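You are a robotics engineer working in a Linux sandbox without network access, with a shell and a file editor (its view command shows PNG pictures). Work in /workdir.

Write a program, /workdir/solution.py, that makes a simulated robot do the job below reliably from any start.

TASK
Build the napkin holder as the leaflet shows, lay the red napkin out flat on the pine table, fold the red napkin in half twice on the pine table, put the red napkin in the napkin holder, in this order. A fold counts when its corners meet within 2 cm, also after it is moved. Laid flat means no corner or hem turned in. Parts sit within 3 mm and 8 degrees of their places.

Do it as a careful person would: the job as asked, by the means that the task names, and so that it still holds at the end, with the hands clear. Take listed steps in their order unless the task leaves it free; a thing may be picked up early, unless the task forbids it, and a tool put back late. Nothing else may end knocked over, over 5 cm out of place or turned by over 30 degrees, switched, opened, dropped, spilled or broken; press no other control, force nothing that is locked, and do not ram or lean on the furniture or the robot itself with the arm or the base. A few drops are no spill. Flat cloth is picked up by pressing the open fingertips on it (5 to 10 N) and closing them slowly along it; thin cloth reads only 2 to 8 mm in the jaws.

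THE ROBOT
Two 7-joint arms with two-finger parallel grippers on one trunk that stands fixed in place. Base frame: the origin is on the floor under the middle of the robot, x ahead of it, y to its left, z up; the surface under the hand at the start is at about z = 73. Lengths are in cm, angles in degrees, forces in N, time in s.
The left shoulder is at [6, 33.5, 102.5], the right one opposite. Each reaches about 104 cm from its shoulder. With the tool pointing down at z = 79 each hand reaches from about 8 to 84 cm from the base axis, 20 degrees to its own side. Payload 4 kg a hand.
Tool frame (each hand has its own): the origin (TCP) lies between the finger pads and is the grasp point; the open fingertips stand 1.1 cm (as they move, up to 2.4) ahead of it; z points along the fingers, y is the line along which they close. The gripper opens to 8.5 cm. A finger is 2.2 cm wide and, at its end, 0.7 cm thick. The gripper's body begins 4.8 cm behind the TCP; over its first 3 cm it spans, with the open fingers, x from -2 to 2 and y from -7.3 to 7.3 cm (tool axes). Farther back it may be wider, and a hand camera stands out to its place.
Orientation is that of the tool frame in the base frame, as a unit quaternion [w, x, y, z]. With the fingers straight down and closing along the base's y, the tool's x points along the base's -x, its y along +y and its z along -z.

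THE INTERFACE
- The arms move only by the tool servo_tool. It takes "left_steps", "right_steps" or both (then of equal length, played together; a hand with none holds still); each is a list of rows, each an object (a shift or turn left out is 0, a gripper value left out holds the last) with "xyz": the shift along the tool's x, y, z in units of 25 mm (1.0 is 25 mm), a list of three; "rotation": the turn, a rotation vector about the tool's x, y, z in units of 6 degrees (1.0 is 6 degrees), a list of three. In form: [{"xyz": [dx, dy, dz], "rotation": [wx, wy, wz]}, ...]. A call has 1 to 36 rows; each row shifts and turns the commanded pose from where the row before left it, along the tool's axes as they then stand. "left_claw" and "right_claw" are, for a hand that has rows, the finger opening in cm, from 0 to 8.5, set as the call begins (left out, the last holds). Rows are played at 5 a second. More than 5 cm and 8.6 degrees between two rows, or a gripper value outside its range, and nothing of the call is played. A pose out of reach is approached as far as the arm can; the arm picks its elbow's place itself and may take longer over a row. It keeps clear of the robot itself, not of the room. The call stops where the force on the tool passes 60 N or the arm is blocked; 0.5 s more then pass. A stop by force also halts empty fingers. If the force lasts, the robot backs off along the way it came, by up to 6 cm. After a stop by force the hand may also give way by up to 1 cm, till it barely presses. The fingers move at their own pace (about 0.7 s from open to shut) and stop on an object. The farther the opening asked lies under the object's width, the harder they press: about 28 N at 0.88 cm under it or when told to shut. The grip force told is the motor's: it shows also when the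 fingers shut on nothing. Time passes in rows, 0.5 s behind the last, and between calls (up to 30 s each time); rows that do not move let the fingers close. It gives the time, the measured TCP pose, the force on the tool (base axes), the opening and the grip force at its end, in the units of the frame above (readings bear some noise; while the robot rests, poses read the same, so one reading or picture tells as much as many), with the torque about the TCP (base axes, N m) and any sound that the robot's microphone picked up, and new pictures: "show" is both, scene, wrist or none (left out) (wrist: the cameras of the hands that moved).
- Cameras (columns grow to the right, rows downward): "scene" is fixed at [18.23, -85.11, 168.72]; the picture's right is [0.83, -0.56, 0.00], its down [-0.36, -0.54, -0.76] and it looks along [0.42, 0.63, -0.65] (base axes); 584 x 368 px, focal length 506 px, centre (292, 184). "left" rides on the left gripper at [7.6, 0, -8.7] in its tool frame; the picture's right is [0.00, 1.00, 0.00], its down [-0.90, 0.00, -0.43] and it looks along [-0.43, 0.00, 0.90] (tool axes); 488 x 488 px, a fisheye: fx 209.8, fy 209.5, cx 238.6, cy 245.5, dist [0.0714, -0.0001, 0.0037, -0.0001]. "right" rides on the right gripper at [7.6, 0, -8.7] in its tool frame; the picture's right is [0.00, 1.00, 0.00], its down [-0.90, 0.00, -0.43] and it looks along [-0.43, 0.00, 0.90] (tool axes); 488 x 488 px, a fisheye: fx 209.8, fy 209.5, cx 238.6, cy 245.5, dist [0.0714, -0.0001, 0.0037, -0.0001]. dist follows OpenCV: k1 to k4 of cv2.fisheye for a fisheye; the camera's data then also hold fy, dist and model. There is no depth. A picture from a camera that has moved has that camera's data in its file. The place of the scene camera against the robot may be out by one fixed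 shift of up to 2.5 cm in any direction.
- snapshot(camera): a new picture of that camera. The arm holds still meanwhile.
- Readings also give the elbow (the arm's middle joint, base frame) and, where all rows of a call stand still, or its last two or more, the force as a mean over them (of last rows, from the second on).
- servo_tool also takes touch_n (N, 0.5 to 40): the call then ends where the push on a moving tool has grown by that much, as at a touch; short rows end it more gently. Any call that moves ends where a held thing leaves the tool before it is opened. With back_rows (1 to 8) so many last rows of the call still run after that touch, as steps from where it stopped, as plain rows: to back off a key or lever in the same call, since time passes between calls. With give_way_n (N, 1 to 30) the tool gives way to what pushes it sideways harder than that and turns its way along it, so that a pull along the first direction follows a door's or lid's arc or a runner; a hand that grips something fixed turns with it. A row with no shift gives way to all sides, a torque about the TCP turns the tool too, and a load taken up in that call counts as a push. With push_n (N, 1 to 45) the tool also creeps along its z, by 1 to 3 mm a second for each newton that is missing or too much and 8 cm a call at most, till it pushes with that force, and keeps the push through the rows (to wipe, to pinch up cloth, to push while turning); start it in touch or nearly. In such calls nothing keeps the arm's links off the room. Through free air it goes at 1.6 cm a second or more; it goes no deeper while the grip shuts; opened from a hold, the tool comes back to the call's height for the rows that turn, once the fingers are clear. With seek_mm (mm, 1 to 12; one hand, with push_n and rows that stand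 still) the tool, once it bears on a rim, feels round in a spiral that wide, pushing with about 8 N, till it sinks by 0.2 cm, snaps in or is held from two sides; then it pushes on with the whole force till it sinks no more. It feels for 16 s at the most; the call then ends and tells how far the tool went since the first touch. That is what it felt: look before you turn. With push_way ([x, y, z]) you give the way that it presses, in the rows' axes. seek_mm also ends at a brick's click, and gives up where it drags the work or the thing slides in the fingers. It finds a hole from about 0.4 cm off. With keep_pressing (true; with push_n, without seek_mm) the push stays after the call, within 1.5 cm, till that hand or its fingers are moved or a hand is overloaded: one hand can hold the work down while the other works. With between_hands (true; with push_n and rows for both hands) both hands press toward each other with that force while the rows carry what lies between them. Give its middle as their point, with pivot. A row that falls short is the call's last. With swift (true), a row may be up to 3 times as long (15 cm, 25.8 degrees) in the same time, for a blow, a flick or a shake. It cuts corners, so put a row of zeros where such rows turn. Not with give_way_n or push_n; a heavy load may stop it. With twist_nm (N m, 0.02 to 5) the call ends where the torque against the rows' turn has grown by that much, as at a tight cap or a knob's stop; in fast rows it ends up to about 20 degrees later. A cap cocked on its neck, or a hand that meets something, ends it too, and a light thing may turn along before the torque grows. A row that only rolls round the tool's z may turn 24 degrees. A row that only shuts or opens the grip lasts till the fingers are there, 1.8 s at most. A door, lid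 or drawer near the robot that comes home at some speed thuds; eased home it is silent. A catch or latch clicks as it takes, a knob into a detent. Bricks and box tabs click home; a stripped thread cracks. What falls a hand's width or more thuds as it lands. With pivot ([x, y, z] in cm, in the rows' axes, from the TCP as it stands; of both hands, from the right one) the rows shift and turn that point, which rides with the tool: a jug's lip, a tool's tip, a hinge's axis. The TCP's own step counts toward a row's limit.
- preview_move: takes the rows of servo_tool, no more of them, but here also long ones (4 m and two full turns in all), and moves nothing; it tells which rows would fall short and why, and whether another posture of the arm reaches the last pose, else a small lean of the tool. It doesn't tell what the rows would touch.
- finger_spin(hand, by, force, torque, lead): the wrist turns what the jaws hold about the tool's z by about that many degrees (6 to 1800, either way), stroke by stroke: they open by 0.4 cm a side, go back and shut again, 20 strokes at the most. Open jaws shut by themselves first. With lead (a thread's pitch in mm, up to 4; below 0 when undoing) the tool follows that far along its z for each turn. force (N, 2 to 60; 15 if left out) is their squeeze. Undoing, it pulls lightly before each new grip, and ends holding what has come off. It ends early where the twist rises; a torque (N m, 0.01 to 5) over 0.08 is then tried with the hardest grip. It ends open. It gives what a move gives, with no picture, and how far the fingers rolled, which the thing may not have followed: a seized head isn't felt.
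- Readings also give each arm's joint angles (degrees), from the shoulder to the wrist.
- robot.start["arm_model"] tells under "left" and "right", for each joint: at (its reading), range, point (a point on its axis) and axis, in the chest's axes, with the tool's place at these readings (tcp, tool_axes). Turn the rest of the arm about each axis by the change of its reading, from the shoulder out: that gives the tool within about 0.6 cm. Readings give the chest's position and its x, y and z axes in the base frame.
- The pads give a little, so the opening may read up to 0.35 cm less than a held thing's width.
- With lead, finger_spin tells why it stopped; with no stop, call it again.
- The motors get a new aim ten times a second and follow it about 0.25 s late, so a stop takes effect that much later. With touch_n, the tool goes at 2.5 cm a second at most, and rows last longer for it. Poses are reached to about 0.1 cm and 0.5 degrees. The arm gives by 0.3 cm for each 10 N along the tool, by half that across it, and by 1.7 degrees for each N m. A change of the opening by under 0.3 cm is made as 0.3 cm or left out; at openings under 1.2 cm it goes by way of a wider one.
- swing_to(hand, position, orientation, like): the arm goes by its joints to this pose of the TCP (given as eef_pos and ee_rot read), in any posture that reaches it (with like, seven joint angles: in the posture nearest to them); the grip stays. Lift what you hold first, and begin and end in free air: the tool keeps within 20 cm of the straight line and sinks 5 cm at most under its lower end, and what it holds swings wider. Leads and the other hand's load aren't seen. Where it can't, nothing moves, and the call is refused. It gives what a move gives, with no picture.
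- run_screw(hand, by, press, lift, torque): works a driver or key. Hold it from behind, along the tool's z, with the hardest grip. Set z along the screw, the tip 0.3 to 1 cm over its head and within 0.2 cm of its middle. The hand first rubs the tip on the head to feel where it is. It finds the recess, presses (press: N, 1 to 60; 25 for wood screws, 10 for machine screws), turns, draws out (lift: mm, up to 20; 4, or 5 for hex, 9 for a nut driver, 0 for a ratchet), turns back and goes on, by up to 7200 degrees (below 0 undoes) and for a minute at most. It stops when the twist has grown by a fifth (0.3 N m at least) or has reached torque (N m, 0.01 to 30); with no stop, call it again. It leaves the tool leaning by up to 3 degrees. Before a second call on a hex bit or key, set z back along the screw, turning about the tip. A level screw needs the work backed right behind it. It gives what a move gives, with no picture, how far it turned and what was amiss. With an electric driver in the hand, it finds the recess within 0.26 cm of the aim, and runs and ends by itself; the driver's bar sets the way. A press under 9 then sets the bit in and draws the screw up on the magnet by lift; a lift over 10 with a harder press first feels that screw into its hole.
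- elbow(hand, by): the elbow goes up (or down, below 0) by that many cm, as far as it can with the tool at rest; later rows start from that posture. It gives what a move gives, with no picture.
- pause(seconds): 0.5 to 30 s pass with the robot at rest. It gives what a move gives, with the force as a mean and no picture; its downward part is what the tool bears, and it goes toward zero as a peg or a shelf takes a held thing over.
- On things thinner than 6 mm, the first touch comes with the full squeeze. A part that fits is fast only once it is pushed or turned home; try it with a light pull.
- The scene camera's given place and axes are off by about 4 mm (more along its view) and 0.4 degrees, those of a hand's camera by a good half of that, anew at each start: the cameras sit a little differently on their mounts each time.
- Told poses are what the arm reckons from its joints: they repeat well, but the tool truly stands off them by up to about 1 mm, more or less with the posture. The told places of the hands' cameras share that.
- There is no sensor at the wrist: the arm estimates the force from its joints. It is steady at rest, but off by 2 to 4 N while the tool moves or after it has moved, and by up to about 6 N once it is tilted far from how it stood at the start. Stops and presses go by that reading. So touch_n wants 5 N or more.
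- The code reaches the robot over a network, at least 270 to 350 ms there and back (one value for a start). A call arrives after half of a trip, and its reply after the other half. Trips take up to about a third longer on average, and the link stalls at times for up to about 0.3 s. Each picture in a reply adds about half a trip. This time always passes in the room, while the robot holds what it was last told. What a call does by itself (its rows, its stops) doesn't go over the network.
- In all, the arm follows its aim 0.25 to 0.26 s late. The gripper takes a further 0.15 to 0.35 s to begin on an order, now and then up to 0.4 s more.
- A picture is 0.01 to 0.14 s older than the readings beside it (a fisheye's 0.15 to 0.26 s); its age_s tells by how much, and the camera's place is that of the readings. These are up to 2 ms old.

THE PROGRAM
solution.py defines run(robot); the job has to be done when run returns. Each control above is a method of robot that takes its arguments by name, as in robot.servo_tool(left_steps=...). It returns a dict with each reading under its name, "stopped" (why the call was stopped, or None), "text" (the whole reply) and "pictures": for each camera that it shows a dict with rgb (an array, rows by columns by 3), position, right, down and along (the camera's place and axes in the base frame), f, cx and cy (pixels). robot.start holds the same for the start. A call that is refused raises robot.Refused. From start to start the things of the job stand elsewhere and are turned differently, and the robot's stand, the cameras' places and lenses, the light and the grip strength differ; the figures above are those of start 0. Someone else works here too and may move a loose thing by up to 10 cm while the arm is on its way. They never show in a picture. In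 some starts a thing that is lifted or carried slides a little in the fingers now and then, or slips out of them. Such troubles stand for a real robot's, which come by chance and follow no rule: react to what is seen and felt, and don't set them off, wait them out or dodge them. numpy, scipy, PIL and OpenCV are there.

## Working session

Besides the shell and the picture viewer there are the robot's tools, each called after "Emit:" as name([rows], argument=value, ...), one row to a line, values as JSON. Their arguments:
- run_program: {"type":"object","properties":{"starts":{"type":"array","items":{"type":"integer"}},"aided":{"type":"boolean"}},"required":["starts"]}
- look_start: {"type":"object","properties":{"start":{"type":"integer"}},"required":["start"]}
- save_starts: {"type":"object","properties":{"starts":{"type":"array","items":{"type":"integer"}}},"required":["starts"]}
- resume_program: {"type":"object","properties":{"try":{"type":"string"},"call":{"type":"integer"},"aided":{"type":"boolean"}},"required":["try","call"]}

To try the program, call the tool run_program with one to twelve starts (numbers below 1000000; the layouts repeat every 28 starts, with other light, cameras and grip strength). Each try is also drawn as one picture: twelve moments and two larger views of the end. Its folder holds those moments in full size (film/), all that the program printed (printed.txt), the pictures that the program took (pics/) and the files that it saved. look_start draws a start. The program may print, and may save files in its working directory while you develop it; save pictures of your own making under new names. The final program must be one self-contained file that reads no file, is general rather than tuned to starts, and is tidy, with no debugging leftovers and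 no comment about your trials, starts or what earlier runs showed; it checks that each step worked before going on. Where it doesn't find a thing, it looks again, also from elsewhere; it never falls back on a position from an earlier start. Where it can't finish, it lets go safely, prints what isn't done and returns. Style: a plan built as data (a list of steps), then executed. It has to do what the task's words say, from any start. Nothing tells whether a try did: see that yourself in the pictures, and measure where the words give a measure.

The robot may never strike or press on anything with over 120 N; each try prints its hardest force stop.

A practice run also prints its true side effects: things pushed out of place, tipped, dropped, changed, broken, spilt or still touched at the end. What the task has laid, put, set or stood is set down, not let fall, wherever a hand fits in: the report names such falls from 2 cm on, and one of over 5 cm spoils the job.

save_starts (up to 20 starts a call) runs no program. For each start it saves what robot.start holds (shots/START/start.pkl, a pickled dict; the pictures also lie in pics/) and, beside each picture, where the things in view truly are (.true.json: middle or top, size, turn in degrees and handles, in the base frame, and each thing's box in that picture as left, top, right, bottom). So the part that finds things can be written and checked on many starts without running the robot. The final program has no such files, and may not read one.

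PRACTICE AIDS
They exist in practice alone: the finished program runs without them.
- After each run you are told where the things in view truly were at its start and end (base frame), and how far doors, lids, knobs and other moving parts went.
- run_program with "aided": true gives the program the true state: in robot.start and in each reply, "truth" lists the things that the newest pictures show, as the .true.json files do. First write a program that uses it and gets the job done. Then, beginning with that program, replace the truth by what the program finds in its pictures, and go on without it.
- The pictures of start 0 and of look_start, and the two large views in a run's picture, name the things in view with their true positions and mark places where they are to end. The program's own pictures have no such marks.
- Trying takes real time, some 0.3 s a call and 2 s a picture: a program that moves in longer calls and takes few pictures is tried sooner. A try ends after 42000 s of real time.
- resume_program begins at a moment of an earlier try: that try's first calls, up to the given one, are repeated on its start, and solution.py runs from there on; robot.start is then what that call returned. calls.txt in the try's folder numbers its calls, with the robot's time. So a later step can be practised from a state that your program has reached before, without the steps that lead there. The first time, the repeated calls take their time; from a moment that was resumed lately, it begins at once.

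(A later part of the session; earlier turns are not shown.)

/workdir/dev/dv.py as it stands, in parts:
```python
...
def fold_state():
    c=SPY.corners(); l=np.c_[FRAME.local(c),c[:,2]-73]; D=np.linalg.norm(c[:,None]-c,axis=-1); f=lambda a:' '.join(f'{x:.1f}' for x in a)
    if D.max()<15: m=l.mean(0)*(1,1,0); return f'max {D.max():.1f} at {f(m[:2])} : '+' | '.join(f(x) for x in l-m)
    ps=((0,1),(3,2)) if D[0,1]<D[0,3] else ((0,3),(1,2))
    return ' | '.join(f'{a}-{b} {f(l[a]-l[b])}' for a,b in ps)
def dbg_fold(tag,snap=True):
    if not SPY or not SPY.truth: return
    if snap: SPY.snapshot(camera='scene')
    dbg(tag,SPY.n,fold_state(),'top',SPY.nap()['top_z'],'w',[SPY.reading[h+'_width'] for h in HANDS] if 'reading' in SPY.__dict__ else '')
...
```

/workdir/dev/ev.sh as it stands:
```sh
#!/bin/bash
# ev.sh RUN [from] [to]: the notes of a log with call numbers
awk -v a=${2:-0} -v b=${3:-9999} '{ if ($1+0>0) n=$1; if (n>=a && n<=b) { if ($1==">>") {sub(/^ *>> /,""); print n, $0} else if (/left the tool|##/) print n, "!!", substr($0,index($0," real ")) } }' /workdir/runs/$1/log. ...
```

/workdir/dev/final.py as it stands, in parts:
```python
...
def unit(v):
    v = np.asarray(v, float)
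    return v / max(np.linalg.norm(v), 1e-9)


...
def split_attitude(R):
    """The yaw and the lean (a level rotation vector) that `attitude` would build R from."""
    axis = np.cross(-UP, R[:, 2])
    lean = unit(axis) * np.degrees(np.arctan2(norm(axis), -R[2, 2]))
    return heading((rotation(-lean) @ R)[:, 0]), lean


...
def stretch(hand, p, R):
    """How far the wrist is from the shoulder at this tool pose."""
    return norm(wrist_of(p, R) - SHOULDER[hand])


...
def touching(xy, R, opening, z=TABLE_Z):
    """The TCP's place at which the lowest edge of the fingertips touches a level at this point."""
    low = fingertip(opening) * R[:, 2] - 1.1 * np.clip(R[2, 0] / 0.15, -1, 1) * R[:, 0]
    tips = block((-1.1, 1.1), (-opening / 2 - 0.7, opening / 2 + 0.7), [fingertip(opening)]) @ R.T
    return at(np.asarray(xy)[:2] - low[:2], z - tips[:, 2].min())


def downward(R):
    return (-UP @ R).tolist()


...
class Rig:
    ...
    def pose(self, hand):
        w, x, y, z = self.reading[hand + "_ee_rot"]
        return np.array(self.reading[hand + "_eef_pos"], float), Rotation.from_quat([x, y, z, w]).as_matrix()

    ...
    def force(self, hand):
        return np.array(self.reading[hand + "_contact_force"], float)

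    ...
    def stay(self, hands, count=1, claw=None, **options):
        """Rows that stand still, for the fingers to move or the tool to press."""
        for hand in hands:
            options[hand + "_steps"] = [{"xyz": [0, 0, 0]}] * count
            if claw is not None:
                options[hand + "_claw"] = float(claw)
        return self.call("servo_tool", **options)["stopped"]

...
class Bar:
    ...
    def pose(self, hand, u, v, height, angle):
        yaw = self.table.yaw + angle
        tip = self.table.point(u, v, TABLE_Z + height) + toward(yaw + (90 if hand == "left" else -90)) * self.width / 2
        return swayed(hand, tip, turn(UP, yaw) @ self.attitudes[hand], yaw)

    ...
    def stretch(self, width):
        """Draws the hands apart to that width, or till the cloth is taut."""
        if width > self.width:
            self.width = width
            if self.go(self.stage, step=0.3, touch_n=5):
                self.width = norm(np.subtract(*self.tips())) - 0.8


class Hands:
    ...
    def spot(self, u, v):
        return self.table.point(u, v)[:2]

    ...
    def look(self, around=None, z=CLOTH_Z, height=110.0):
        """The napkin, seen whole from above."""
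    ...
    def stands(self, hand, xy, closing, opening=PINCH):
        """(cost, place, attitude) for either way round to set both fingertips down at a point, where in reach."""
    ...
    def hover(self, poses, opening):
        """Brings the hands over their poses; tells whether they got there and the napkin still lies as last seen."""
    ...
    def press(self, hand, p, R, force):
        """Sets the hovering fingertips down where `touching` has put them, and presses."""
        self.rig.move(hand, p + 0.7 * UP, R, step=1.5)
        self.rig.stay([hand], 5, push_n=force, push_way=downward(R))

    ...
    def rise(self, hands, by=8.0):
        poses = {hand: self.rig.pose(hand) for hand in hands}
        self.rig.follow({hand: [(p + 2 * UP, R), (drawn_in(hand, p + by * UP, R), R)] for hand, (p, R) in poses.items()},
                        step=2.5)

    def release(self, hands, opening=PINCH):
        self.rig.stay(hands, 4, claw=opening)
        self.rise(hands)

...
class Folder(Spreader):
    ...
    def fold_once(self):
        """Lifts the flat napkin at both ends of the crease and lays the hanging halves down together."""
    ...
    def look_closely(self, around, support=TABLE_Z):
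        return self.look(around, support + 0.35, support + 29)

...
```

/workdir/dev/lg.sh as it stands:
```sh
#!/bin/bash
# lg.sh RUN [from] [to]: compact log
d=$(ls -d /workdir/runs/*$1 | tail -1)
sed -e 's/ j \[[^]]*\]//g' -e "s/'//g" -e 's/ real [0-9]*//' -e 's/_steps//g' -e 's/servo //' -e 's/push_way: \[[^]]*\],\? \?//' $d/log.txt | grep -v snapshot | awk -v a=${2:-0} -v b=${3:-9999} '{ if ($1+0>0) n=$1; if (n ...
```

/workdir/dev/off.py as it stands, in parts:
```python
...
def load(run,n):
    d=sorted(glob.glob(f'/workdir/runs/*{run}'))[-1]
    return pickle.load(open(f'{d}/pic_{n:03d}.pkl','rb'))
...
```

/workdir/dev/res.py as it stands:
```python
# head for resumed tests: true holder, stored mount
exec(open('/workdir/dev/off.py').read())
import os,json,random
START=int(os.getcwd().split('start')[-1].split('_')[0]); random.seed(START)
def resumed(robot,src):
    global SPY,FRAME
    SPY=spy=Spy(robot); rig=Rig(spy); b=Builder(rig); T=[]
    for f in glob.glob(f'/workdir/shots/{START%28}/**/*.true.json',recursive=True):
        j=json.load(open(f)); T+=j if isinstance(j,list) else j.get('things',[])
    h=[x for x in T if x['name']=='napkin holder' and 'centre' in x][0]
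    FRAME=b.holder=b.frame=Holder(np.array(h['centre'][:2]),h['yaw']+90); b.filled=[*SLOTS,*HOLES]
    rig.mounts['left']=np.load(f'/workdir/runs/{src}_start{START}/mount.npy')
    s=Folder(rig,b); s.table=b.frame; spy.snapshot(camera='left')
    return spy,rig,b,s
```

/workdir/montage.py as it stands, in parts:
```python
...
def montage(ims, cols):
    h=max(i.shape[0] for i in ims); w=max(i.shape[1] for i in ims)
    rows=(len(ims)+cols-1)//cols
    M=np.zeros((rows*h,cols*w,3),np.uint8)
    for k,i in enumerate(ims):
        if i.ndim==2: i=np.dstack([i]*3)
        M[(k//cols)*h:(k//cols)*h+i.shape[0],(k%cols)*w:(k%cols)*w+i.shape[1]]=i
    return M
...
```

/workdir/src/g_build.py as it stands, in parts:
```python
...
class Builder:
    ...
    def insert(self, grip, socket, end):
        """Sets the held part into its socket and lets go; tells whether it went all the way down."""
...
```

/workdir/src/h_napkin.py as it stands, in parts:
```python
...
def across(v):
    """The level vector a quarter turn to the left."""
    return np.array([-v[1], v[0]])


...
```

View /workdir/v/a.png

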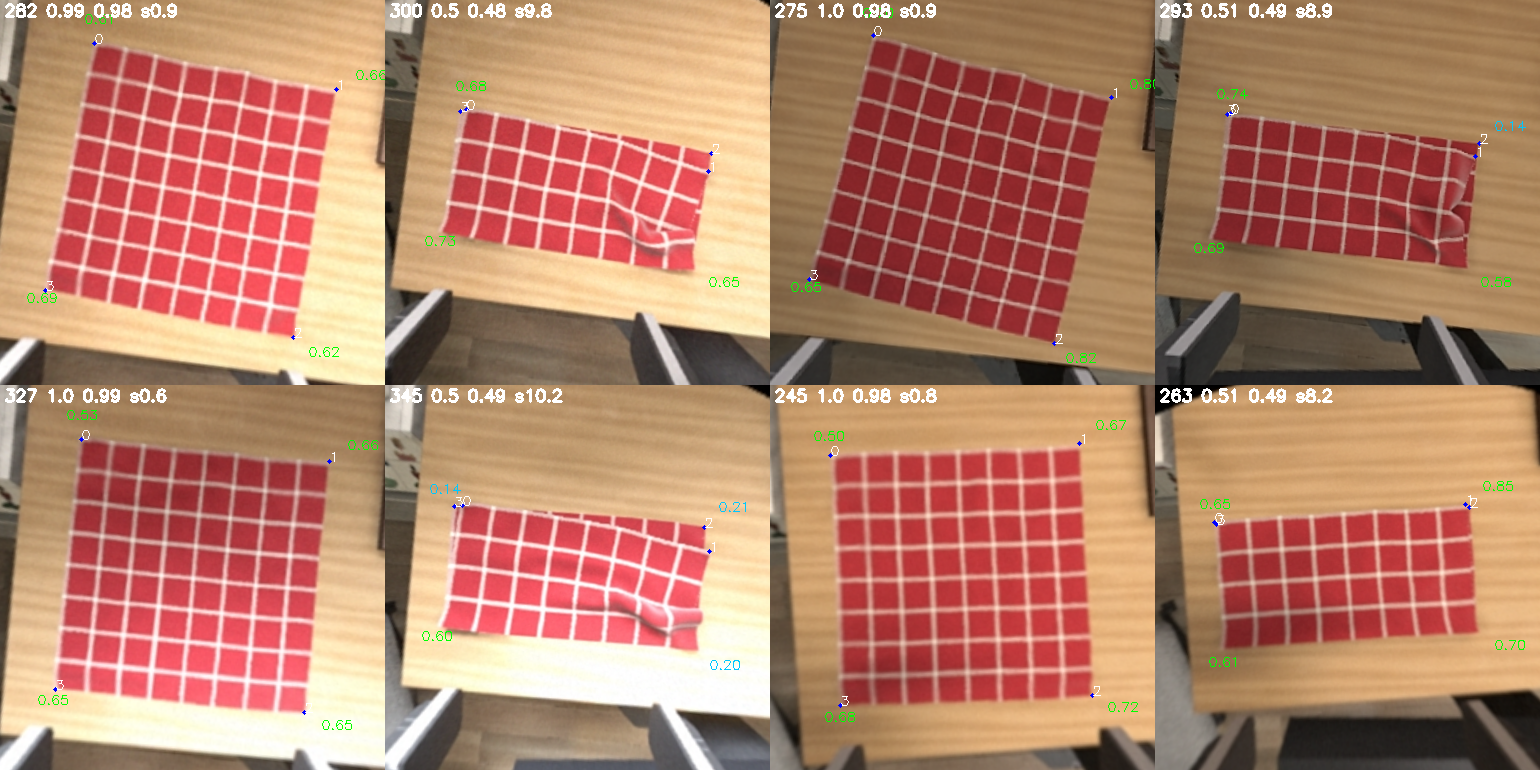

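```bash
cd /workdir && W=250 bash dev/lg.sh 051_start1011 283 299; cat dev/show.py; cat > solution.py <<'EOF'
exec(open('/workdir/dev/res.py').read())
def run(robot):
    spy,rig,b,s=resumed(robot,'051')
    s.look(s.spot(*WORK_MIDDLE))
    def shot():
        for c in ('left','right'): spy.snapshot(camera=c)
        dbg_fold('S',0)
    go=Bar.go
    def go2(self,*stages,**o):
        for st in stages:
            shot(); go(self,st,**o)
        if len(stages)>1: shot()
    Bar.go=go2
    print(s.fold_once(),fold_state())
EOF
```

```text
283 {left: 15, left_claw: 4.4} t 555.6  | l [55.87, 48.04, 79.21] w 4.45 g 0.1 F [-0.5, -0.1, 0.1]
284 {right: 14, right_claw: 4.4} t 559.5  | r [50.62, 20.24, 79.12] w 4.36 g 0.0 F [-0.7, 0.9, -2.1]
   >> lies 534 1.0
286 {left: 3} t 561.3  | l [55.74, 48.1, 75.94] w 4.45 g 0.2 F [-0.2, -1.6, 0.4]
287 {push_n: 7.0, left: 5} t 563.1  | l [55.78, 48.09, 75.31] w 4.45 g 1.1 F [-0.4, -0.3, 5.9]
288 {right: 3} t 564.5  | r [50.5, 20.25, 75.87] w 4.36 g 0.2 F [-1.4, 0.0, 0.3]
289 {push_n: 7.0, right: 5} t 566.4  | r [50.59, 20.38, 75.35] w 4.39 g 1.5 F [-2.0, -1.4, 7.5]
290 {push_n: 7.0, left: 4, left_claw: 0.0, right: 4, right_claw: 0.0} t 570.0  | l [55.86, 48.06, 75.51] w 0.2 g 41.7 F [-0.6, -0.1, 6.4] | r [50.63, 20.44, 75.57] w 0.2 g 42.3 F [0.3, 2.1, 6.7]
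291 {left: 2, right: 2} t 571.5  | l [55.8, 48.03, 76.05] w 0.16 g 42.1 F [-0.5, -1.0, -0.2] | r [50.46, 20.29, 75.83] w 0.2 g 41.7 F [-0.9, 2.3, 0.0]
   >> pinched [0.16, 0.2]
292 {left: 16, right: 16} t 575.5  | l [55.66, 47.96, 94.51] w 0.16 g 41.8 F [0.5, -0.4, -1.1] | r [50.2, 20.29, 94.48] w 0.2 g 41.9 F [0.8, 0.2, -1.3]
293 {left: 8, right: 8} t 577.9  | l [64.97, 49.46, 94.42] w 0.16 g 41.8 F [-1.1, -0.9, 0.5] | r [60.15, 21.36, 94.22] w 0.2 g 41.8 F [0.4, 0.7, -2.5]
294 {left: 5, right: 5} t 580.4  | l [64.94, 49.43, 94.41] w 0.16 g 42.1 F [-1.0, -1.1, 0.0] | r [60.19, 21.26, 94.3] w 0.2 g 41.9 F [-0.7, 0.7, -1.2]
295 {left: 26, right: 26} t 586.4  | l [43.11, 52.26, 76.36] w 0.16 g 41.8 F [0.6, -1.6, 0.2] | r [39.34, 24.21, 76.25] w 0.2 g 41.9 F [-0.6, 1.8, 0.3]
296 {left: 4, left_claw: 3.5, right: 4, right_claw: 3.5} t 588.6  | l [43.13, 52.25, 76.4] w 3.48 g 0.0 F [-0.3, -0.1, -0.4] | r [39.36, 24.23, 76.27] w 3.48 g 0.1 F [-0.3, 1.4, -0.4]
297 {left: 4, right: 4} t 590.2  | l [43.23, 52.24, 84.36] w 3.48 g 0.0 F [0.2, 0.3, -0.2] | r [39.31, 24.23, 84.24] w 3.48 g 0.1 F [-1.7, 0.8, -3.3]
298 {right: 14} t 594.5  | r [45.09, -21.56, 98.0] w 3.48 g 0.0 F [0.6, 0.3, -0.4]
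299 {left: 14, left_claw: 8.5} t 598.1  | l [41.66, 38.52, 92.42] w 8.52 g 0.1 F [0.6, -0.1, 0.4]
   >> look 300 0.5 top 75.1 err [16.9, 14.4, 14.4, 14.7] box [15.1 30.6 15.4 30.8] [0.4 0.6 0.5 0.3] short 9.8
   >> F1 300 0-3 0.4 -0.7 0.3 | 1-2 -2.3 0.1 0.6 top 75.1 w [8.52, 3.48]
   >> STEP lay the napkin out flat
# show.py RUN|last cols scale n1 n2 ... : montage of the pictures of those calls
import sys,glob,pickle,cv2,numpy as np
sys.path.insert(0,'/workdir'); from montage import montage
run=sorted(glob.glob('/workdir/runs/*'+(sys.argv[1] if sys.argv[1]!='last' else '')+'*'))[-1]
cols=int(sys.argv[2]); sc=float(sys.argv[3]); ims=[]
fs=sorted(glob.glob(run+'/pic_*.pkl'))
want=sys.argv[4:]
for f in fs:
    n=int(f[-7:-4])
    if want and not any((int(w.split('-')[0])<=n<=int(w.split('-')[-1])) for w in want): continue
    for c,p in pickle.load(open(f,'rb'))[0].items():
        i=cv2.resize(p['rgb'][...,::-1],None,fx=sc,fy=sc,interpolation=cv2.INTER_AREA if sc<1 else cv2.INTER_CUBIC); cv2.putText(i,f'{n} {c}',(3,14),0,0.5,(0,255,255),1); ims.append(i)
cv2.imwrite('/workdir/v/a.png',montage(ims,cols)); print(run,len(ims))
```

Emit:
resume_program(try="051_start1011", call=282, aided=true)

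```text
start 1011: the program ran to its end; ended at 613 s after 44 calls; force stops 0; side effects: none; picture: runs/052_start1011/film.png
truly, at the start (base frame, cm): napkin holder middle [69.4, -4.7, 75.0], turned -98.0 degrees; long picket fence middle [78.8, -29.0, 76.3], turned -98.0 degrees; long picket fence middle [63.1, -23.9, 76.3], turned 77.0 degrees; long picket fence middle [70.6, -28.5, 76.3], turned -131.0 degrees; turned green tree middle [68.4, -38.9, 76.2], turned 139.0 degrees; turned green tree middle [61.0, -41.4, 74.3], turned -166.0 degrees; turned green tree middle [46.5, -25.2, 76.2], turned 42.0 degrees; turned green tree middle [51.6, -11.6, 76.2], turned 23.0 degrees; red napkin middle [79.8, 27.4, 74.6], its own corners [[85.2, 32.0, 73.1], [86.3, 22.6, 73.2], [80.0, 18.2, 73.1], [71.8, 37.9, 73.1]], 33% lying open; pine table top [63.5, -25.4, 73.0], turned -98.0 degrees; napkin holder top [69.4, -4.7, 75.8], turned -98.0 degrees
truly, at the end (base frame, cm): napkin holder middle [69.2, -5.4, 75.0], turned -99.0 degrees; long picket fence middle [67.5, -16.5, 77.1], turned 171.0 degrees; long picket fence middle [70.9, 5.7, 77.1], turned -9.0 degrees; long picket fence middle [80.3, -7.2, 77.1], turned -99.0 degrees; turned green tree middle [78.5, -18.2, 78.2], turned 62.0 degrees; turned green tree middle [59.9, 7.4, 78.2], turned -110.0 degrees; turned green tree middle [56.4, -14.8, 78.2], turned 59.0 degrees; turned green tree middle [82.0, 3.9, 78.2], turned 42.0 degrees; red napkin middle [49.2, 37.4, 73.2], its own corners [[58.6, 52.1, 73.4], [54.5, 21.0, 73.2], [54.1, 20.6, 73.2], [58.2, 52.2, 73.1]], 50% lying open; pine table top [63.5, -25.4, 73.0], turned -98.0 degrees; napkin holder top [69.2, -5.4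, 75.8], turned -99.0 degrees; brown project board middle [68.3, -12.9, 73.6], turned -98.0 degrees
True 0-3 0.4 -0.0 0.3 | 1-2 0.3 0.5 0.0
```

```bash
cd /workdir && bash dev/ev.sh 052_start1011 | cut -c1-120; python dev/show.py 052 6 0.55 13-38
```

```text
4 look 4 0.99 top 73.7 err [0.3, 0.3, 0.4, 0.2] box [30.9 30.2 31.  31.2] [0.8 0.2 0.4 0.3] short 0.8
6 look 6 0.99 top 73.7 err [0.3, 0.3, 0.4, 0.2] box [30.9 30.2 30.9 31.1] [0.4 0.3 0.4 0.2] short 0.9
9 lies 535 1.0
15 pinched [0.16, 0.2]
17 S 17 0-3 27.2 -1.3 0.1 | 1-2 28.2 -1.0 -0.5 top 75.3 w [0.16, 0.2]
20 S 20 0-3 0.3 -0.2 0.1 | 1-2 1.9 0.4 -0.1 top 93.3 w [0.16, 0.2]
24 S 24 0-3 0.1 -0.1 0.1 | 1-2 1.6 0.5 0.0 top 93.4 w [0.16, 0.2]
27 S 27 0-3 0.1 -0.1 0.0 | 1-2 1.7 0.5 0.1 top 91.8 w [0.16, 0.2]
30 S 30 0-3 0.6 -0.1 0.0 | 1-2 1.9 0.4 0.0 top 88.2 w [0.16, 0.2]
33 S 33 0-3 0.8 -0.1 0.1 | 1-2 0.8 0.5 0.0 top 84.8 w [0.16, 0.2]
36 S 36 0-3 0.6 -0.1 0.2 | 1-2 0.4 0.5 0.0 top 78.8 w [0.16, 0.2]
39 S 39 0-3 0.3 -0.1 0.3 | 1-2 0.3 0.5 0.0 top 75.2 w [0.16, 0.2]
44 look 44 0.5 top 74.3 err [15.4, 11.8, 19.1, 15.4] box [15.  31.2 15.4 30.4] [0.3 0.3 0.5 0.3] short 8.4
44 F1 44 0-3 0.4 -0.0 0.3 | 1-2 0.3 0.5 0.0 top 74.3 w [8.48, 3.48]
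/workdir/runs/052_start1011 15
```

View /workdir/v/a.png

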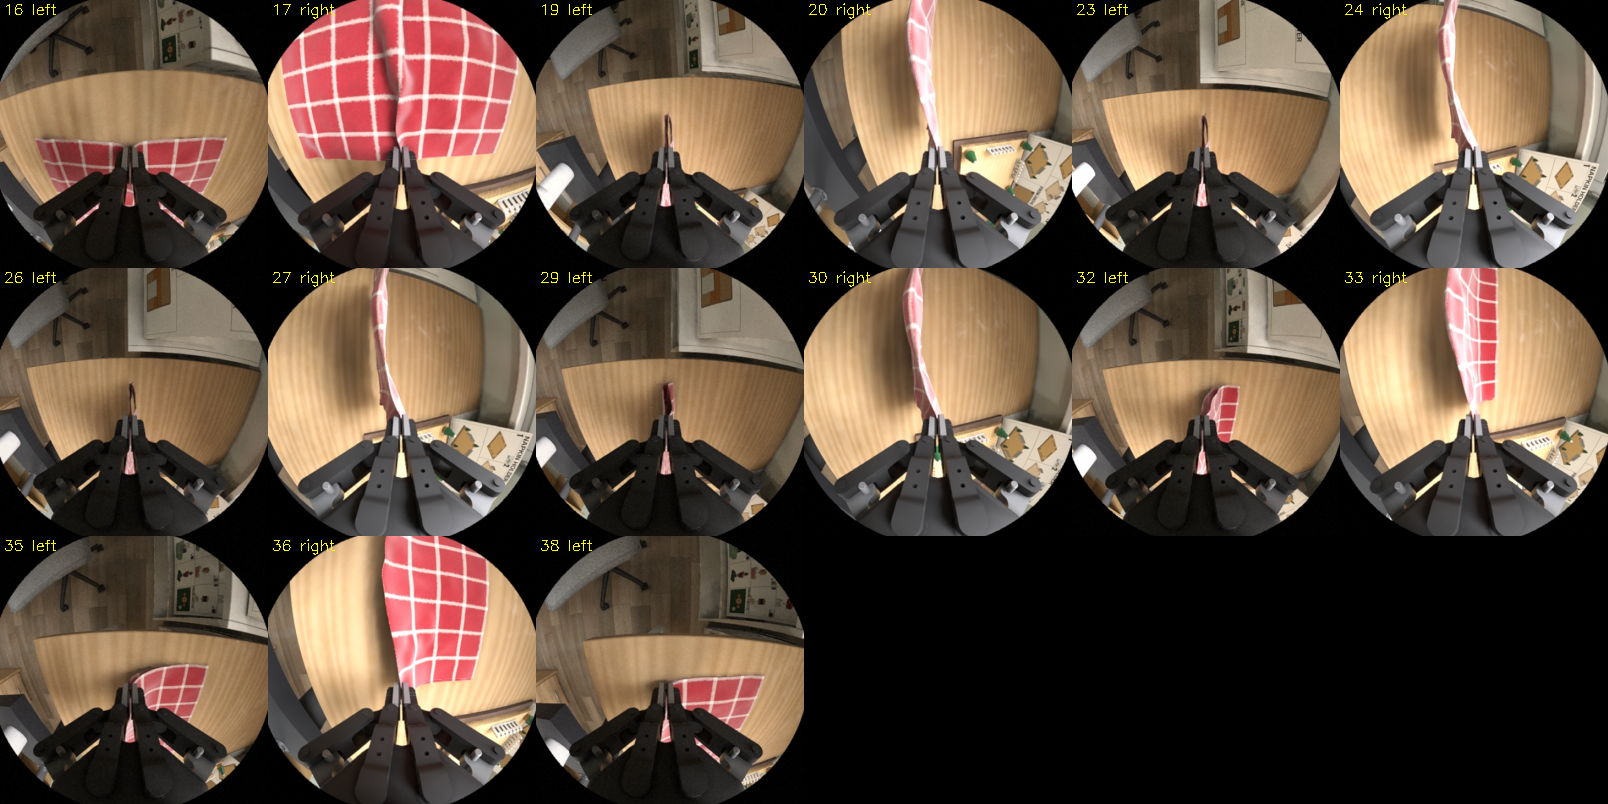

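```bash
cd /workdir && bash dev/ev.sh 046_start2 325 346 | cut -c1-100; cat > solution.py <<'EOF'
exec(open('/workdir/dev/res.py').read())
def run(robot):
    spy,rig,b,s=resumed(robot,'051' if START>1000 else '046')
    def shot():
        for c in ('right',): spy.snapshot(camera=c)
        dbg_fold('S',0)
    bar=Bar(rig,s.table); shot()
    stages = [(CLAMP_ROW - SIDE / 4 + ahead, LANE + 2, height, 0)
                  for ahead, height in ((22, 19), (22, 17.5), (19, 14), (13, 10.5), (6, 4.5), (0, 0.9))]
    bar.go(*stages[1:4],step=1.2); shot()
    bar.go(*stages[4:5],step=1.2); shot()
    bar.go(*stages[5:],step=1.2); shot()
    rig.stay(HANDS,4,claw=3.5); shot()
EOF
```

```text
327 look 327 1.0 top 73.6 err [0.6, 0.4, 0.2, 0.0] box [30.9 30.7 31.  31. ] [0.4 0.3 0.3 0.3] short
327 STEP fold the napkin in half
330 lies 529 0.99
336 pinched [0.16, 0.16]
345 look 345 0.5 top 75.5 err [25.9, 14.1, 14.1, 5.4] box [15.4 30.4 15.3 31. ] [0.4 0.6 0.6 0.4] sh
345 F1 345 0-3 0.2 -1.0 0.6 | 1-2 -2.9 -0.9 0.0 top 75.5 w [8.48, 3.48]
345 STEP lay the napkin out flat
```

Emit:
resume_program(try="051_start1011", call=294, aided=true)

```text
start 1011: the program ran to its end; ended at 594 s after 12 calls; force stops 0; side effects: napkin is still touched; picture: runs/053_start1011/film.png
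truly, at the start (base frame, cm): napkin holder middle [69.4, -4.7, 75.0], turned -98.0 degrees; long picket fence middle [78.8, -29.0, 76.3], turned -98.0 degrees; long picket fence middle [63.1, -23.9, 76.3], turned 77.0 degrees; long picket fence middle [70.6, -28.5, 76.3], turned -131.0 degrees; turned green tree middle [68.4, -38.9, 76.2], turned 139.0 degrees; turned green tree middle [61.0, -41.4, 74.3], turned -166.0 degrees; turned green tree middle [46.5, -25.2, 76.2], turned 42.0 degrees; turned green tree middle [51.6, -11.6, 76.2], turned 23.0 degrees; red napkin middle [79.8, 27.4, 74.6], its own corners [[85.2, 32.0, 73.1], [86.3, 22.6, 73.2], [80.0, 18.2, 73.1], [71.8, 37.9, 73.1]], 33% lying open; pine table top [63.5, -25.4, 73.0], turned -98.0 degrees; napkin holder top [69.4, -4.7, 75.8], turned -98.0 degrees
truly, at the end (base frame, cm): napkin holder middle [69.2, -5.4, 75.0], turned -99.0 degrees; long picket fence middle [67.5, -16.5, 77.1], turned 171.0 degrees; long picket fence middle [70.9, 5.7, 77.1], turned -9.0 degrees; long picket fence middle [80.3, -7.2, 77.1], turned -99.0 degrees; turned green tree middle [78.5, -18.2, 78.2], turned 62.0 degrees; turned green tree middle [59.9, 7.4, 78.2], turned -110.0 degrees; turned green tree middle [56.4, -14.8, 78.2], turned 59.0 degrees; turned green tree middle [82.0, 3.9, 78.2], turned 42.0 degrees; red napkin middle [48.4, 37.1, 73.2], its own corners [[58.4, 50.8, 73.4], [51.0, 20.6, 73.6], [53.5, 20.2, 73.1], [58.1, 51.7, 73.1]], 50% lying open; pine table top [63.5, -25.4, 73.0], turned -98.0 degrees; napkin holder top [69.2, -5.4, 75.8], turned -99.0 degrees
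```

Emit:
resume_program(try="051_start1015", call=287, aided=true)

```text
start 1015: the program ran to its end; ended at 617 s after 12 calls; force stops 0; side effects: none; picture: runs/054_start1015/film.png
truly, at the start (base frame, cm): napkin holder middle [65.4, -14.5, 75.0], turned -97.0 degrees; long picket fence middle [58.1, -49.6, 73.6], turned 20.0 degrees; long picket fence middle [67.6, -40.7, 76.3], turned 112.0 degrees; long picket fence middle [74.4, -41.9, 76.3], turned 63.0 degrees; turned green tree middle [61.0, -34.4, 77.4], turned -56.0 degrees; turned green tree middle [59.7, -40.2, 77.4], turned -69.0 degrees; turned green tree middle [54.5, -34.1, 77.4], turned -164.0 degrees; turned green tree middle [47.8, -22.8, 76.2], turned -117.0 degrees; red napkin middle [76.7, 23.4, 74.6], its own corners [[79.9, 24.8, 73.1], [81.3, 17.2, 73.1], [73.6, 13.2, 73.1], [72.3, 35.4, 73.1]], 31% lying open; pine table top [60.5, -33.8, 73.0], turned -96.0 degrees; napkin holder top [65.4, -14.5, 75.8], turned -97.0 degrees; brown project board middle [64.5, -22.7, 73.6], turned -97.0 degrees
truly, at the end (base frame, cm): napkin holder middle [65.2, -15.1, 75.0], turned -95.0 degrees; long picket fence middle [64.1, -26.3, 77.1], turned 175.0 degrees; long picket fence middle [76.4, -16.2, 77.1], turned -95.0 degrees; long picket fence middle [66.3, -3.9, 77.1], turned -5.0 degrees; turned green tree middle [75.3, -27.3, 78.2], turned -83.0 degrees; turned green tree middle [55.1, -2.9, 78.2], turned -34.0 degrees; turned green tree middle [77.4, -5.0, 78.2], turned -137.0 degrees; turned green tree middle [53.0, -25.1, 78.2], turned -111.0 degrees; red napkin middle [43.8, 27.0, 73.2], its own corners [[53.5, 41.3, 73.1], [46.7, 10.5,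 73.1], [49.5, 10.3, 73.1], [53.3, 41.8, 73.1]], 51% lying open; pine table top [60.5, -33.8, 73.0], turned -96.0 degrees; napkin holder top [65.2, -15.1, 75.8], turned -95.0 degrees
```

```bash
cd /workdir && for r in 053_start1011 054_start1015; do bash dev/ev.sh $r | cut -c1-120; done; python dev/show.py 053 5 0.65; cp v/a.png v/b.png; python dev/show.py 054 5 0.65; python -c "
import cv2,numpy as np
cv2.imwrite('v/a.png',np.vstack([cv2.imread('v/b.png'),cv2.imread('v/a.png')]))"
```

```text
4 S 4 0-3 0.0 -1.0 0.0 | 1-2 2.1 0.9 2.2 top 93.3 w 
6 S 6 0-3 0.3 -0.9 0.2 | 1-2 -2.1 0.5 0.5 top 84.8 w [0.16, 0.2]
8 S 8 0-3 0.4 -0.8 0.3 | 1-2 -2.6 0.0 0.4 top 78.7 w [0.16, 0.2]
10 S 10 0-3 0.4 -0.8 0.3 | 1-2 -2.6 0.0 0.4 top 75.3 w [0.16, 0.2]
12 S 12 0-3 0.4 -0.8 0.3 | 1-2 -2.5 0.0 0.5 top 75.5 w [3.48, 3.48]
4 S 4 0-3 0.0 -0.9 0.0 | 1-2 2.7 1.8 2.4 top 93.2 w 
6 S 6 0-3 0.1 -0.5 0.0 | 1-2 0.3 1.5 0.4 top 84.8 w [0.2, 0.2]
8 S 8 0-3 0.3 -0.4 0.0 | 1-2 -3.1 -0.4 0.0 top 78.8 w [0.2, 0.2]
10 S 10 0-3 0.3 -0.5 0.0 | 1-2 -2.8 -0.1 0.0 top 75.5 w [0.2, 0.2]
12 S 12 0-3 0.3 -0.5 0.0 | 1-2 -2.8 -0.1 0.0 top 75.4 w [3.53, 3.53]
/workdir/runs/053_start1011 8
/workdir/runs/054_start1015 8
```

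View /workdir/v/a.png

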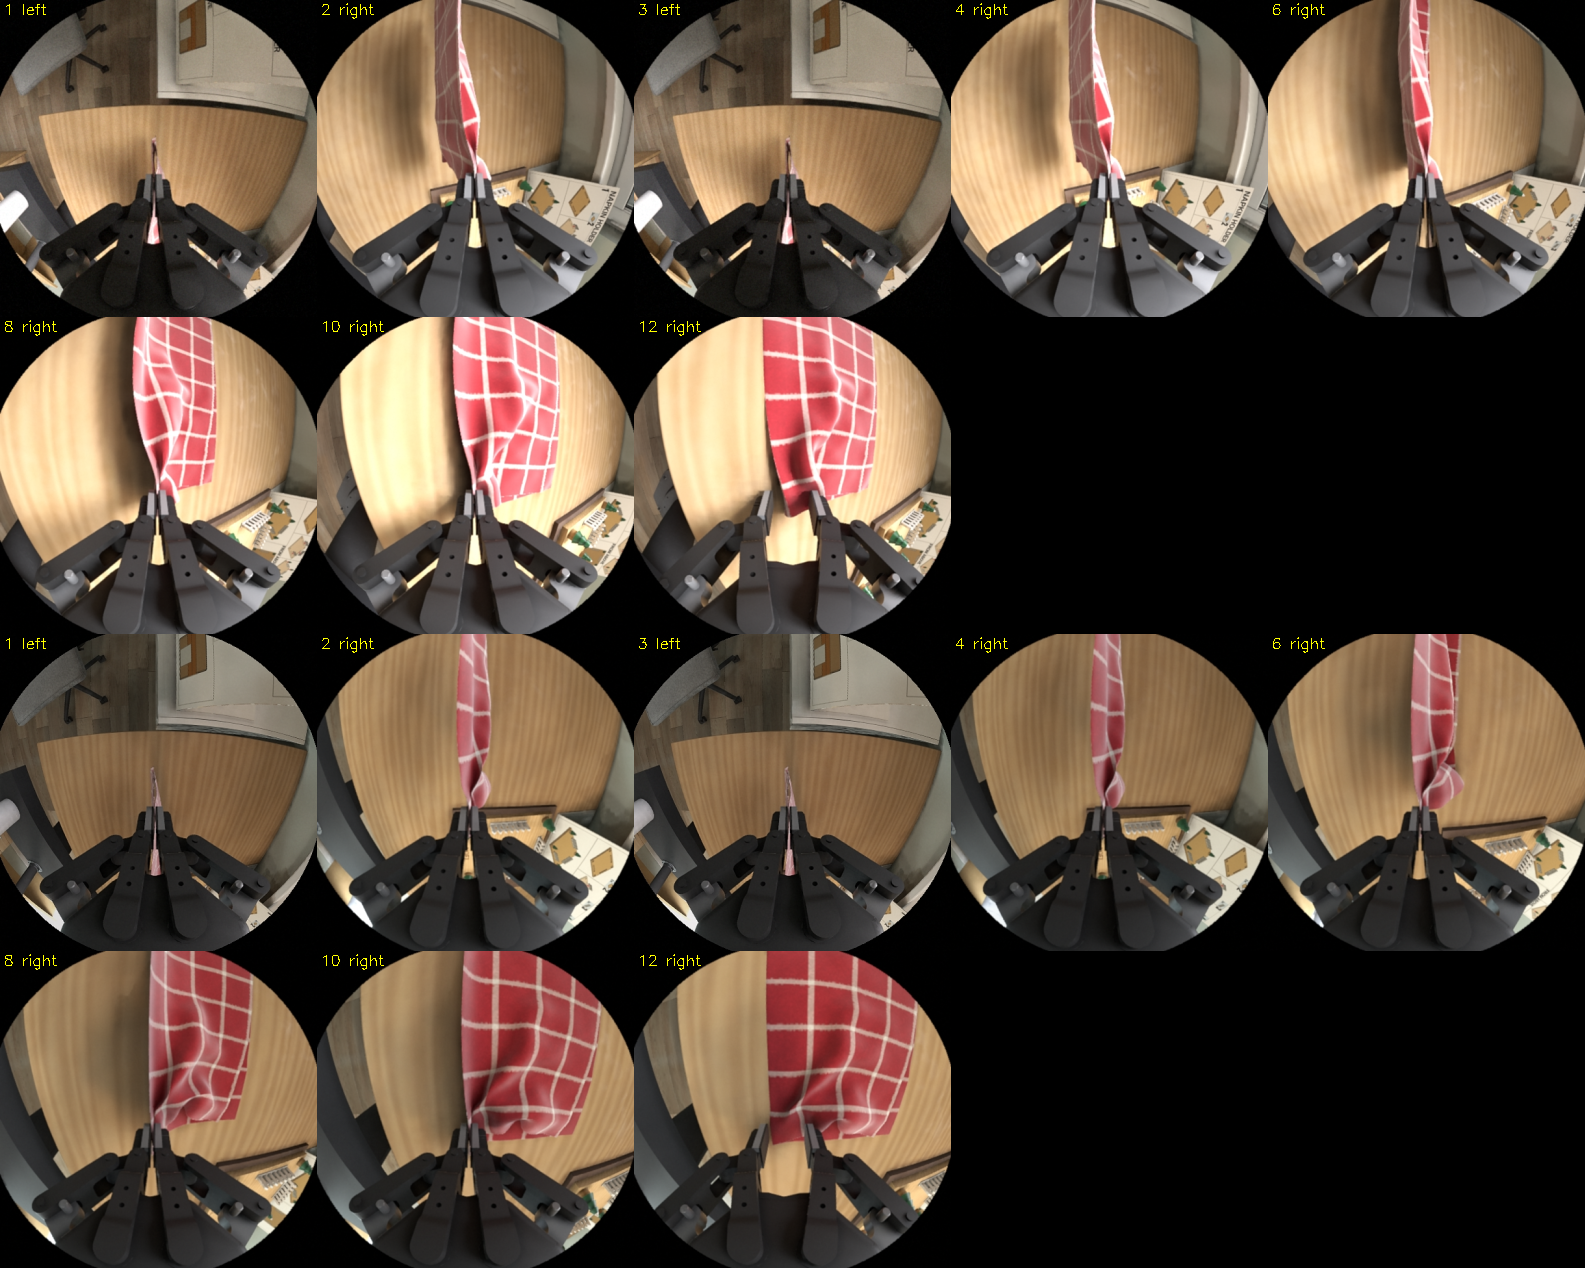

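```bash
cd /workdir && cat > solution.py <<'EOF'
exec(open('/workdir/dev/res.py').read())
def run(robot):
    spy,rig,b,s=resumed(robot,'051' if START>1000 else '046')
    def shot(t):
        spy.snapshot(camera='right'); dbg_fold(t,0)
    bar=Bar(rig,s.table); w=bar.width; dbg(w,[np.round(split_attitude(rig.pose(h)[1])[1]) for h in HANDS])
    bar.stretch(w+0.5); shot('stretch.5'); dbg(bar.width,rig.force('left'),rig.force('right'))
    bar.stretch(w+1.2); shot('stretch1.2'); dbg(bar.width,rig.force('left'),rig.force('right'))
    bar.width=w; u,v,h,a=bar.stage
    bar.go((u,v,h+10,a),(u,v,h,a),(u,v,h+10,a),(u,v,h,a),step=4.9); rig.stay(HANDS,5); shot('shake')
    bar.go((u-22,v,19,0),step=1.5); rig.stay(HANDS,4)
    bar.go(*[(u-ahead,v,height,0) for ahead, height in ((22, 17.5), (19, 14), (13, 10.5), (6, 4.5), (0, 3))],step=1.2); shot('forward')
    bar.go((u,v,19,0),step=1.2); rig.stay(HANDS,5); shot('up')
    bar.go(*[(u-22+ahead,v,height,0) for ahead, height in ((22, 17.5), (19, 14), (13, 10.5), (6, 4.5), (0, 0.9))],step=1.2); shot('back')
    rig.stay(HANDS,4,claw=3.5); shot('open')
EOF
```

```text
(no output)
```

Emit:
resume_program(try="051_start1015", call=287, aided=true)

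```text
start 1015: the program ran to its end; ended at 642 s after 21 calls; force stops 0; side effects: napkin is still touched; picture: runs/055_start1015/film.png
truly, at the start (base frame, cm): napkin holder middle [65.4, -14.5, 75.0], turned -97.0 degrees; long picket fence middle [58.1, -49.6, 73.6], turned 20.0 degrees; long picket fence middle [67.6, -40.7, 76.3], turned 112.0 degrees; long picket fence middle [74.4, -41.9, 76.3], turned 63.0 degrees; turned green tree middle [61.0, -34.4, 77.4], turned -56.0 degrees; turned green tree middle [59.7, -40.2, 77.4], turned -69.0 degrees; turned green tree middle [54.5, -34.1, 77.4], turned -164.0 degrees; turned green tree middle [47.8, -22.8, 76.2], turned -117.0 degrees; red napkin middle [76.7, 23.4, 74.6], its own corners [[79.9, 24.8, 73.1], [81.3, 17.2, 73.1], [73.6, 13.2, 73.1], [72.3, 35.4, 73.1]], 31% lying open; pine table top [60.5, -33.8, 73.0], turned -96.0 degrees; napkin holder top [65.4, -14.5, 75.8], turned -97.0 degrees; brown project board middle [64.5, -22.7, 73.6], turned -97.0 degrees
truly, at the end (base frame, cm): napkin holder middle [65.2, -15.1, 75.0], turned -95.0 degrees; long picket fence middle [64.1, -26.3, 77.1], turned 175.0 degrees; long picket fence middle [76.4, -16.2, 77.1], turned -95.0 degrees; long picket fence middle [66.3, -3.9, 77.1], turned -5.0 degrees; turned green tree middle [75.3, -27.3, 78.2], turned -83.0 degrees; turned green tree middle [55.1, -2.9, 78.2], turned -34.0 degrees; turned green tree middle [77.4, -5.0, 78.2], turned -137.0 degrees; turned green tree middle [53.0, -25.1, 78.2], turned -111.0 degrees; red napkin middle [42.8, 27.2, 73.2], its own corners [[52.5, 41.3, 73.1], [45.5, 10.7, 73.1], [48.7, 10.6, 73.1], [52.2, 42.2, 73.2]], 51%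 lying open; pine table top [60.5, -33.8, 73.0], turned -96.0 degrees; napkin holder top [65.2, -15.1, 75.8], turned -95.0 degrees
```

Emit:
resume_program(try="051_start1011", call=294, aided=true)

```text
start 1011: the program ran to its end; ended at 618 s after 21 calls; force stops 0; side effects: napkin is still touched; picture: runs/056_start1011/film.png
truly, at the start (base frame, cm): napkin holder middle [69.4, -4.7, 75.0], turned -98.0 degrees; long picket fence middle [78.8, -29.0, 76.3], turned -98.0 degrees; long picket fence middle [63.1, -23.9, 76.3], turned 77.0 degrees; long picket fence middle [70.6, -28.5, 76.3], turned -131.0 degrees; turned green tree middle [68.4, -38.9, 76.2], turned 139.0 degrees; turned green tree middle [61.0, -41.4, 74.3], turned -166.0 degrees; turned green tree middle [46.5, -25.2, 76.2], turned 42.0 degrees; turned green tree middle [51.6, -11.6, 76.2], turned 23.0 degrees; red napkin middle [79.8, 27.4, 74.6], its own corners [[85.2, 32.0, 73.1], [86.3, 22.6, 73.2], [80.0, 18.2, 73.1], [71.8, 37.9, 73.1]], 33% lying open; pine table top [63.5, -25.4, 73.0], turned -98.0 degrees; napkin holder top [69.4, -4.7, 75.8], turned -98.0 degrees
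truly, at the end (base frame, cm): napkin holder middle [69.2, -5.4, 75.0], turned -99.0 degrees; long picket fence middle [67.5, -16.5, 77.1], turned 171.0 degrees; long picket fence middle [70.9, 5.7, 77.1], turned -9.0 degrees; long picket fence middle [80.3, -7.2, 77.1], turned -99.0 degrees; turned green tree middle [78.5, -18.2, 78.2], turned 62.0 degrees; turned green tree middle [59.9, 7.4, 78.2], turned -110.0 degrees; turned green tree middle [56.4, -14.8, 78.2], turned 59.0 degrees; turned green tree middle [82.0, 3.9, 78.2], turned 42.0 degrees; red napkin middle [47.5, 37.0, 73.2], its own corners [[57.4, 51.0, 73.2], [50.4, 20.7, 73.6], [52.5, 20.2, 73.1], [57.1, 51.6, 73.1]], 50% lying open; pine table top [63.5, -25.4, 73.0], turned -98.0 degrees; napkin holder top [69.2, -5.4, 75.8], turned -99.0 degrees
```

```bash
cd /workdir && for r in 055_start1015 056_start1011; do bash dev/ev.sh $r | cut -c1-120; done; cat > dev/crop.py <<'EOF'
# crop.py cam cols RUN... : middle of the hand pictures
import sys,glob,pickle,cv2
sys.path.insert(0,'/workdir'); from montage import montage
ims=[]
for r in sys.argv[3:]:
    for f in sorted(glob.glob(f'/workdir/runs/{r}*/pic_*.pkl')):
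        p=pickle.load(open(f,'rb'))[0].get(sys.argv[1])
        if p: i=cv2.resize(p['rgb'][150:320,170:330,::-1],None,fx=1.4,fy=1.4,interpolation=cv2.INTER_CUBIC); cv2.putText(i,f[-7:-4],(3,14),0,0.5,(255,0,0),1); ims.append(i)
cv2.imwrite('/workdir/v/a.png',montage(ims,int(sys.argv[2])))
EOF
python dev/crop.py right 7 055 056
```

```text
3 28.126101902410046 [array([-0.,  0.,  0.]), array([-0., -4.,  0.])]
5 stretch.5 5 0-3 -0.2 -1.3 0.1 | 1-2 4.0 2.1 3.4 top 93.3 w [0.2, 0.2]
5 28.626101902410046 [-1.2 -3.3 -1.3] [-0.9  3.2  0.4]
7 stretch1.2 7 0-3 -0.3 -1.4 0.1 | 1-2 3.5 2.4 3.5 top 93.3 w [0.2, 0.2]
7 29.326101902410045 [-1.5 -7.4 -1.6] [0.2 6.6 0.3]
10 shake 10 0-3 -0.3 -1.5 0.1 | 1-2 3.7 2.4 3.6 top 93.3 w [0.2, 0.2]
14 forward 14 0-3 0.3 -1.1 0.0 | 1-2 4.6 -0.6 0.0 top 77.4 w [0.2, 0.2]
17 up 17 0-3 -0.1 -0.9 0.1 | 1-2 2.5 1.0 2.9 top 93.3 w [0.2, 0.2]
19 back 19 0-3 0.4 -0.9 -0.1 | 1-2 -3.2 -0.4 0.0 top 75.7 w [0.2, 0.2]
21 open 21 0-3 0.4 -0.9 -0.1 | 1-2 -3.2 -0.3 0.0 top 75.7 w [3.53, 3.53]
3 28.352089875869325 [array([ 0.,  0., -0.]), array([  3., -25.,   0.])]
5 stretch.5 5 0-3 0.1 -1.2 0.1 | 1-2 2.7 0.9 2.3 top 93.3 w [0.16, 0.2]
5 28.852089875869325 [-1.1 -2.4 -0.3] [ 0.1  2.  -2. ]
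7 stretch1.2 7 0-3 0.1 -1.2 0.1 | 1-2 2.5 0.8 2.3 top 93.2 w [0.16, 0.2]
7 29.552089875869324 [-0.8 -3.6  0. ] [ 0.6  5.1 -1.7]
10 shake 10 0-3 0.1 -1.1 0.0 | 1-2 2.5 0.8 2.2 top 93.3 w [0.16, 0.2]
14 forward 14 0-3 0.4 -1.6 0.0 | 1-2 3.5 -0.7 -0.3 top 77.4 w [0.16, 0.2]
17 up 17 0-3 0.0 -1.0 0.0 | 1-2 3.0 0.9 2.1 top 93.3 w [0.16, 0.2]
19 back 19 0-3 0.4 -0.6 0.1 | 1-2 -2.3 0.3 0.3 top 75.2 w [0.16, 0.2]
21 open 21 0-3 0.4 -0.6 0.1 | 1-2 -2.1 0.2 0.5 top 75.2 w [3.48, 3.48]
```

View /workdir/v/a.png

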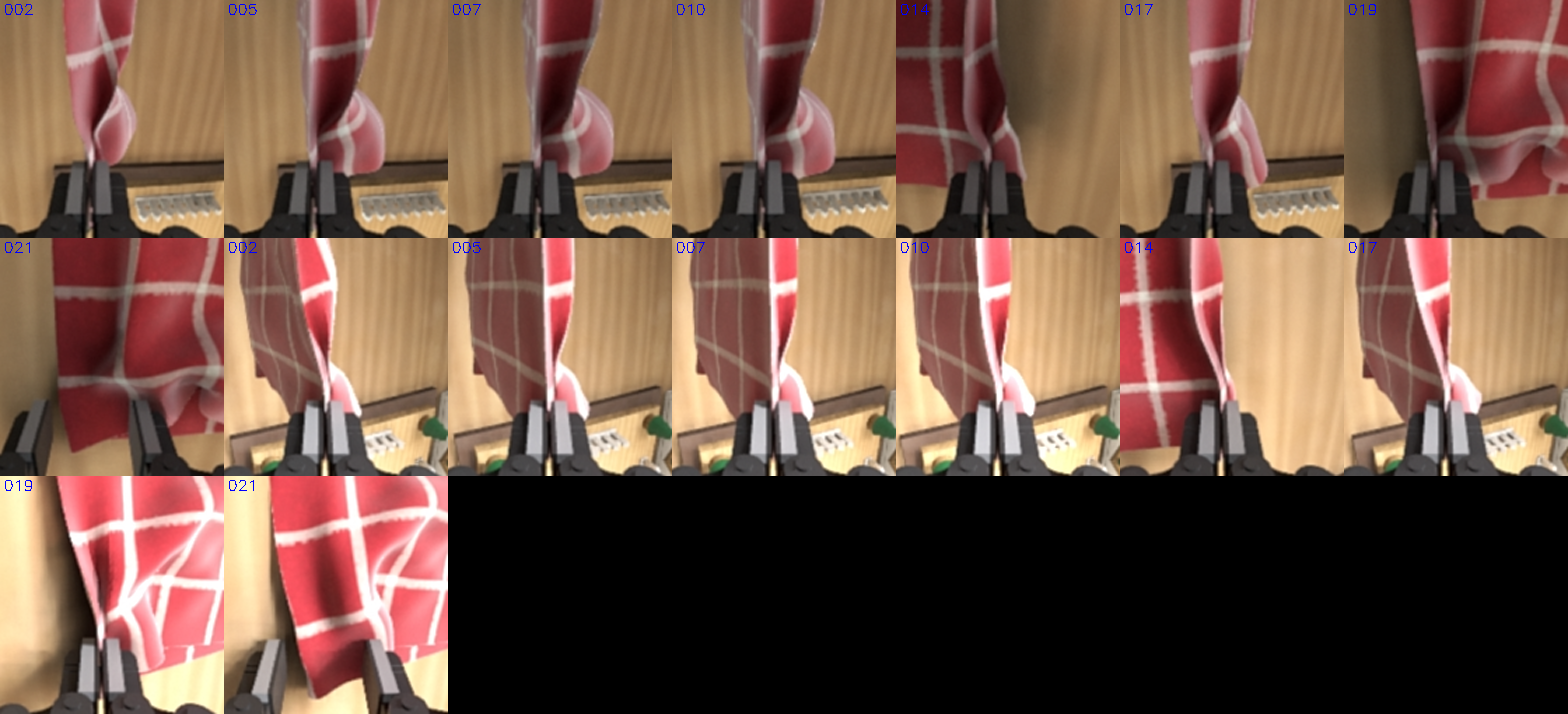

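```bash
cd /workdir && cat > solution.py <<'EOF'
exec(open('/workdir/dev/res.py').read())
def run(robot):
    spy,rig,b,s=resumed(robot,'051' if START>1000 else '046')
    def shot(t):
        spy.snapshot(camera='right'); dbg_fold(t,0)
    bar=Bar(rig,s.table); w=bar.width; u,v,h,a=bar.stage
    for d in (1,2.5,5,0):
        bar.width=w-d; bar.go(bar.stage,step=0.5); shot(f'slack{d}')
    bar.go(*[(u-22+ahead,v,height,0) for ahead, height in ((22, 17.5), (19, 14), (13, 10.5), (6, 4.5), (0, 0.9))],step=1.2); shot('back')
    s.release(HANDS,3.5)
    sp=s.look_closely(s.spot(CLAMP_ROW,LANE+2)); dbg_fold('F1',0); dbg(sp.pleats)
    if sp.pleats<0.9: return
    near=max(sp.box,key=lambda c:c@s.way(-135)); far=max(sp.box,key=lambda c:c@s.way(-45))
    out=unit(far-near); inn=across(out)
    _,p,R=s.stands('right',near+6.5*out+2.0*inn,out,4.0)[0]
    # one hand: near finger on the crease side of the pleat, far finger beyond it, then open
    p=touching(near+4.6*out+2.0*inn,R,5.0)
    s.hover({'right':(p,R)},5.0); s.press('right',p,R,5.0); shot('pressed')
    rig.stay(['right'],5,claw=8.5,push_n=5.0,push_way=downward(R)); shot('opened')
    s.rise(['right']); sp=s.look_closely(s.spot(CLAMP_ROW,LANE+2)); dbg_fold('F1',0); dbg(sp.pleats)
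EOF
```

```text
(no output)
```

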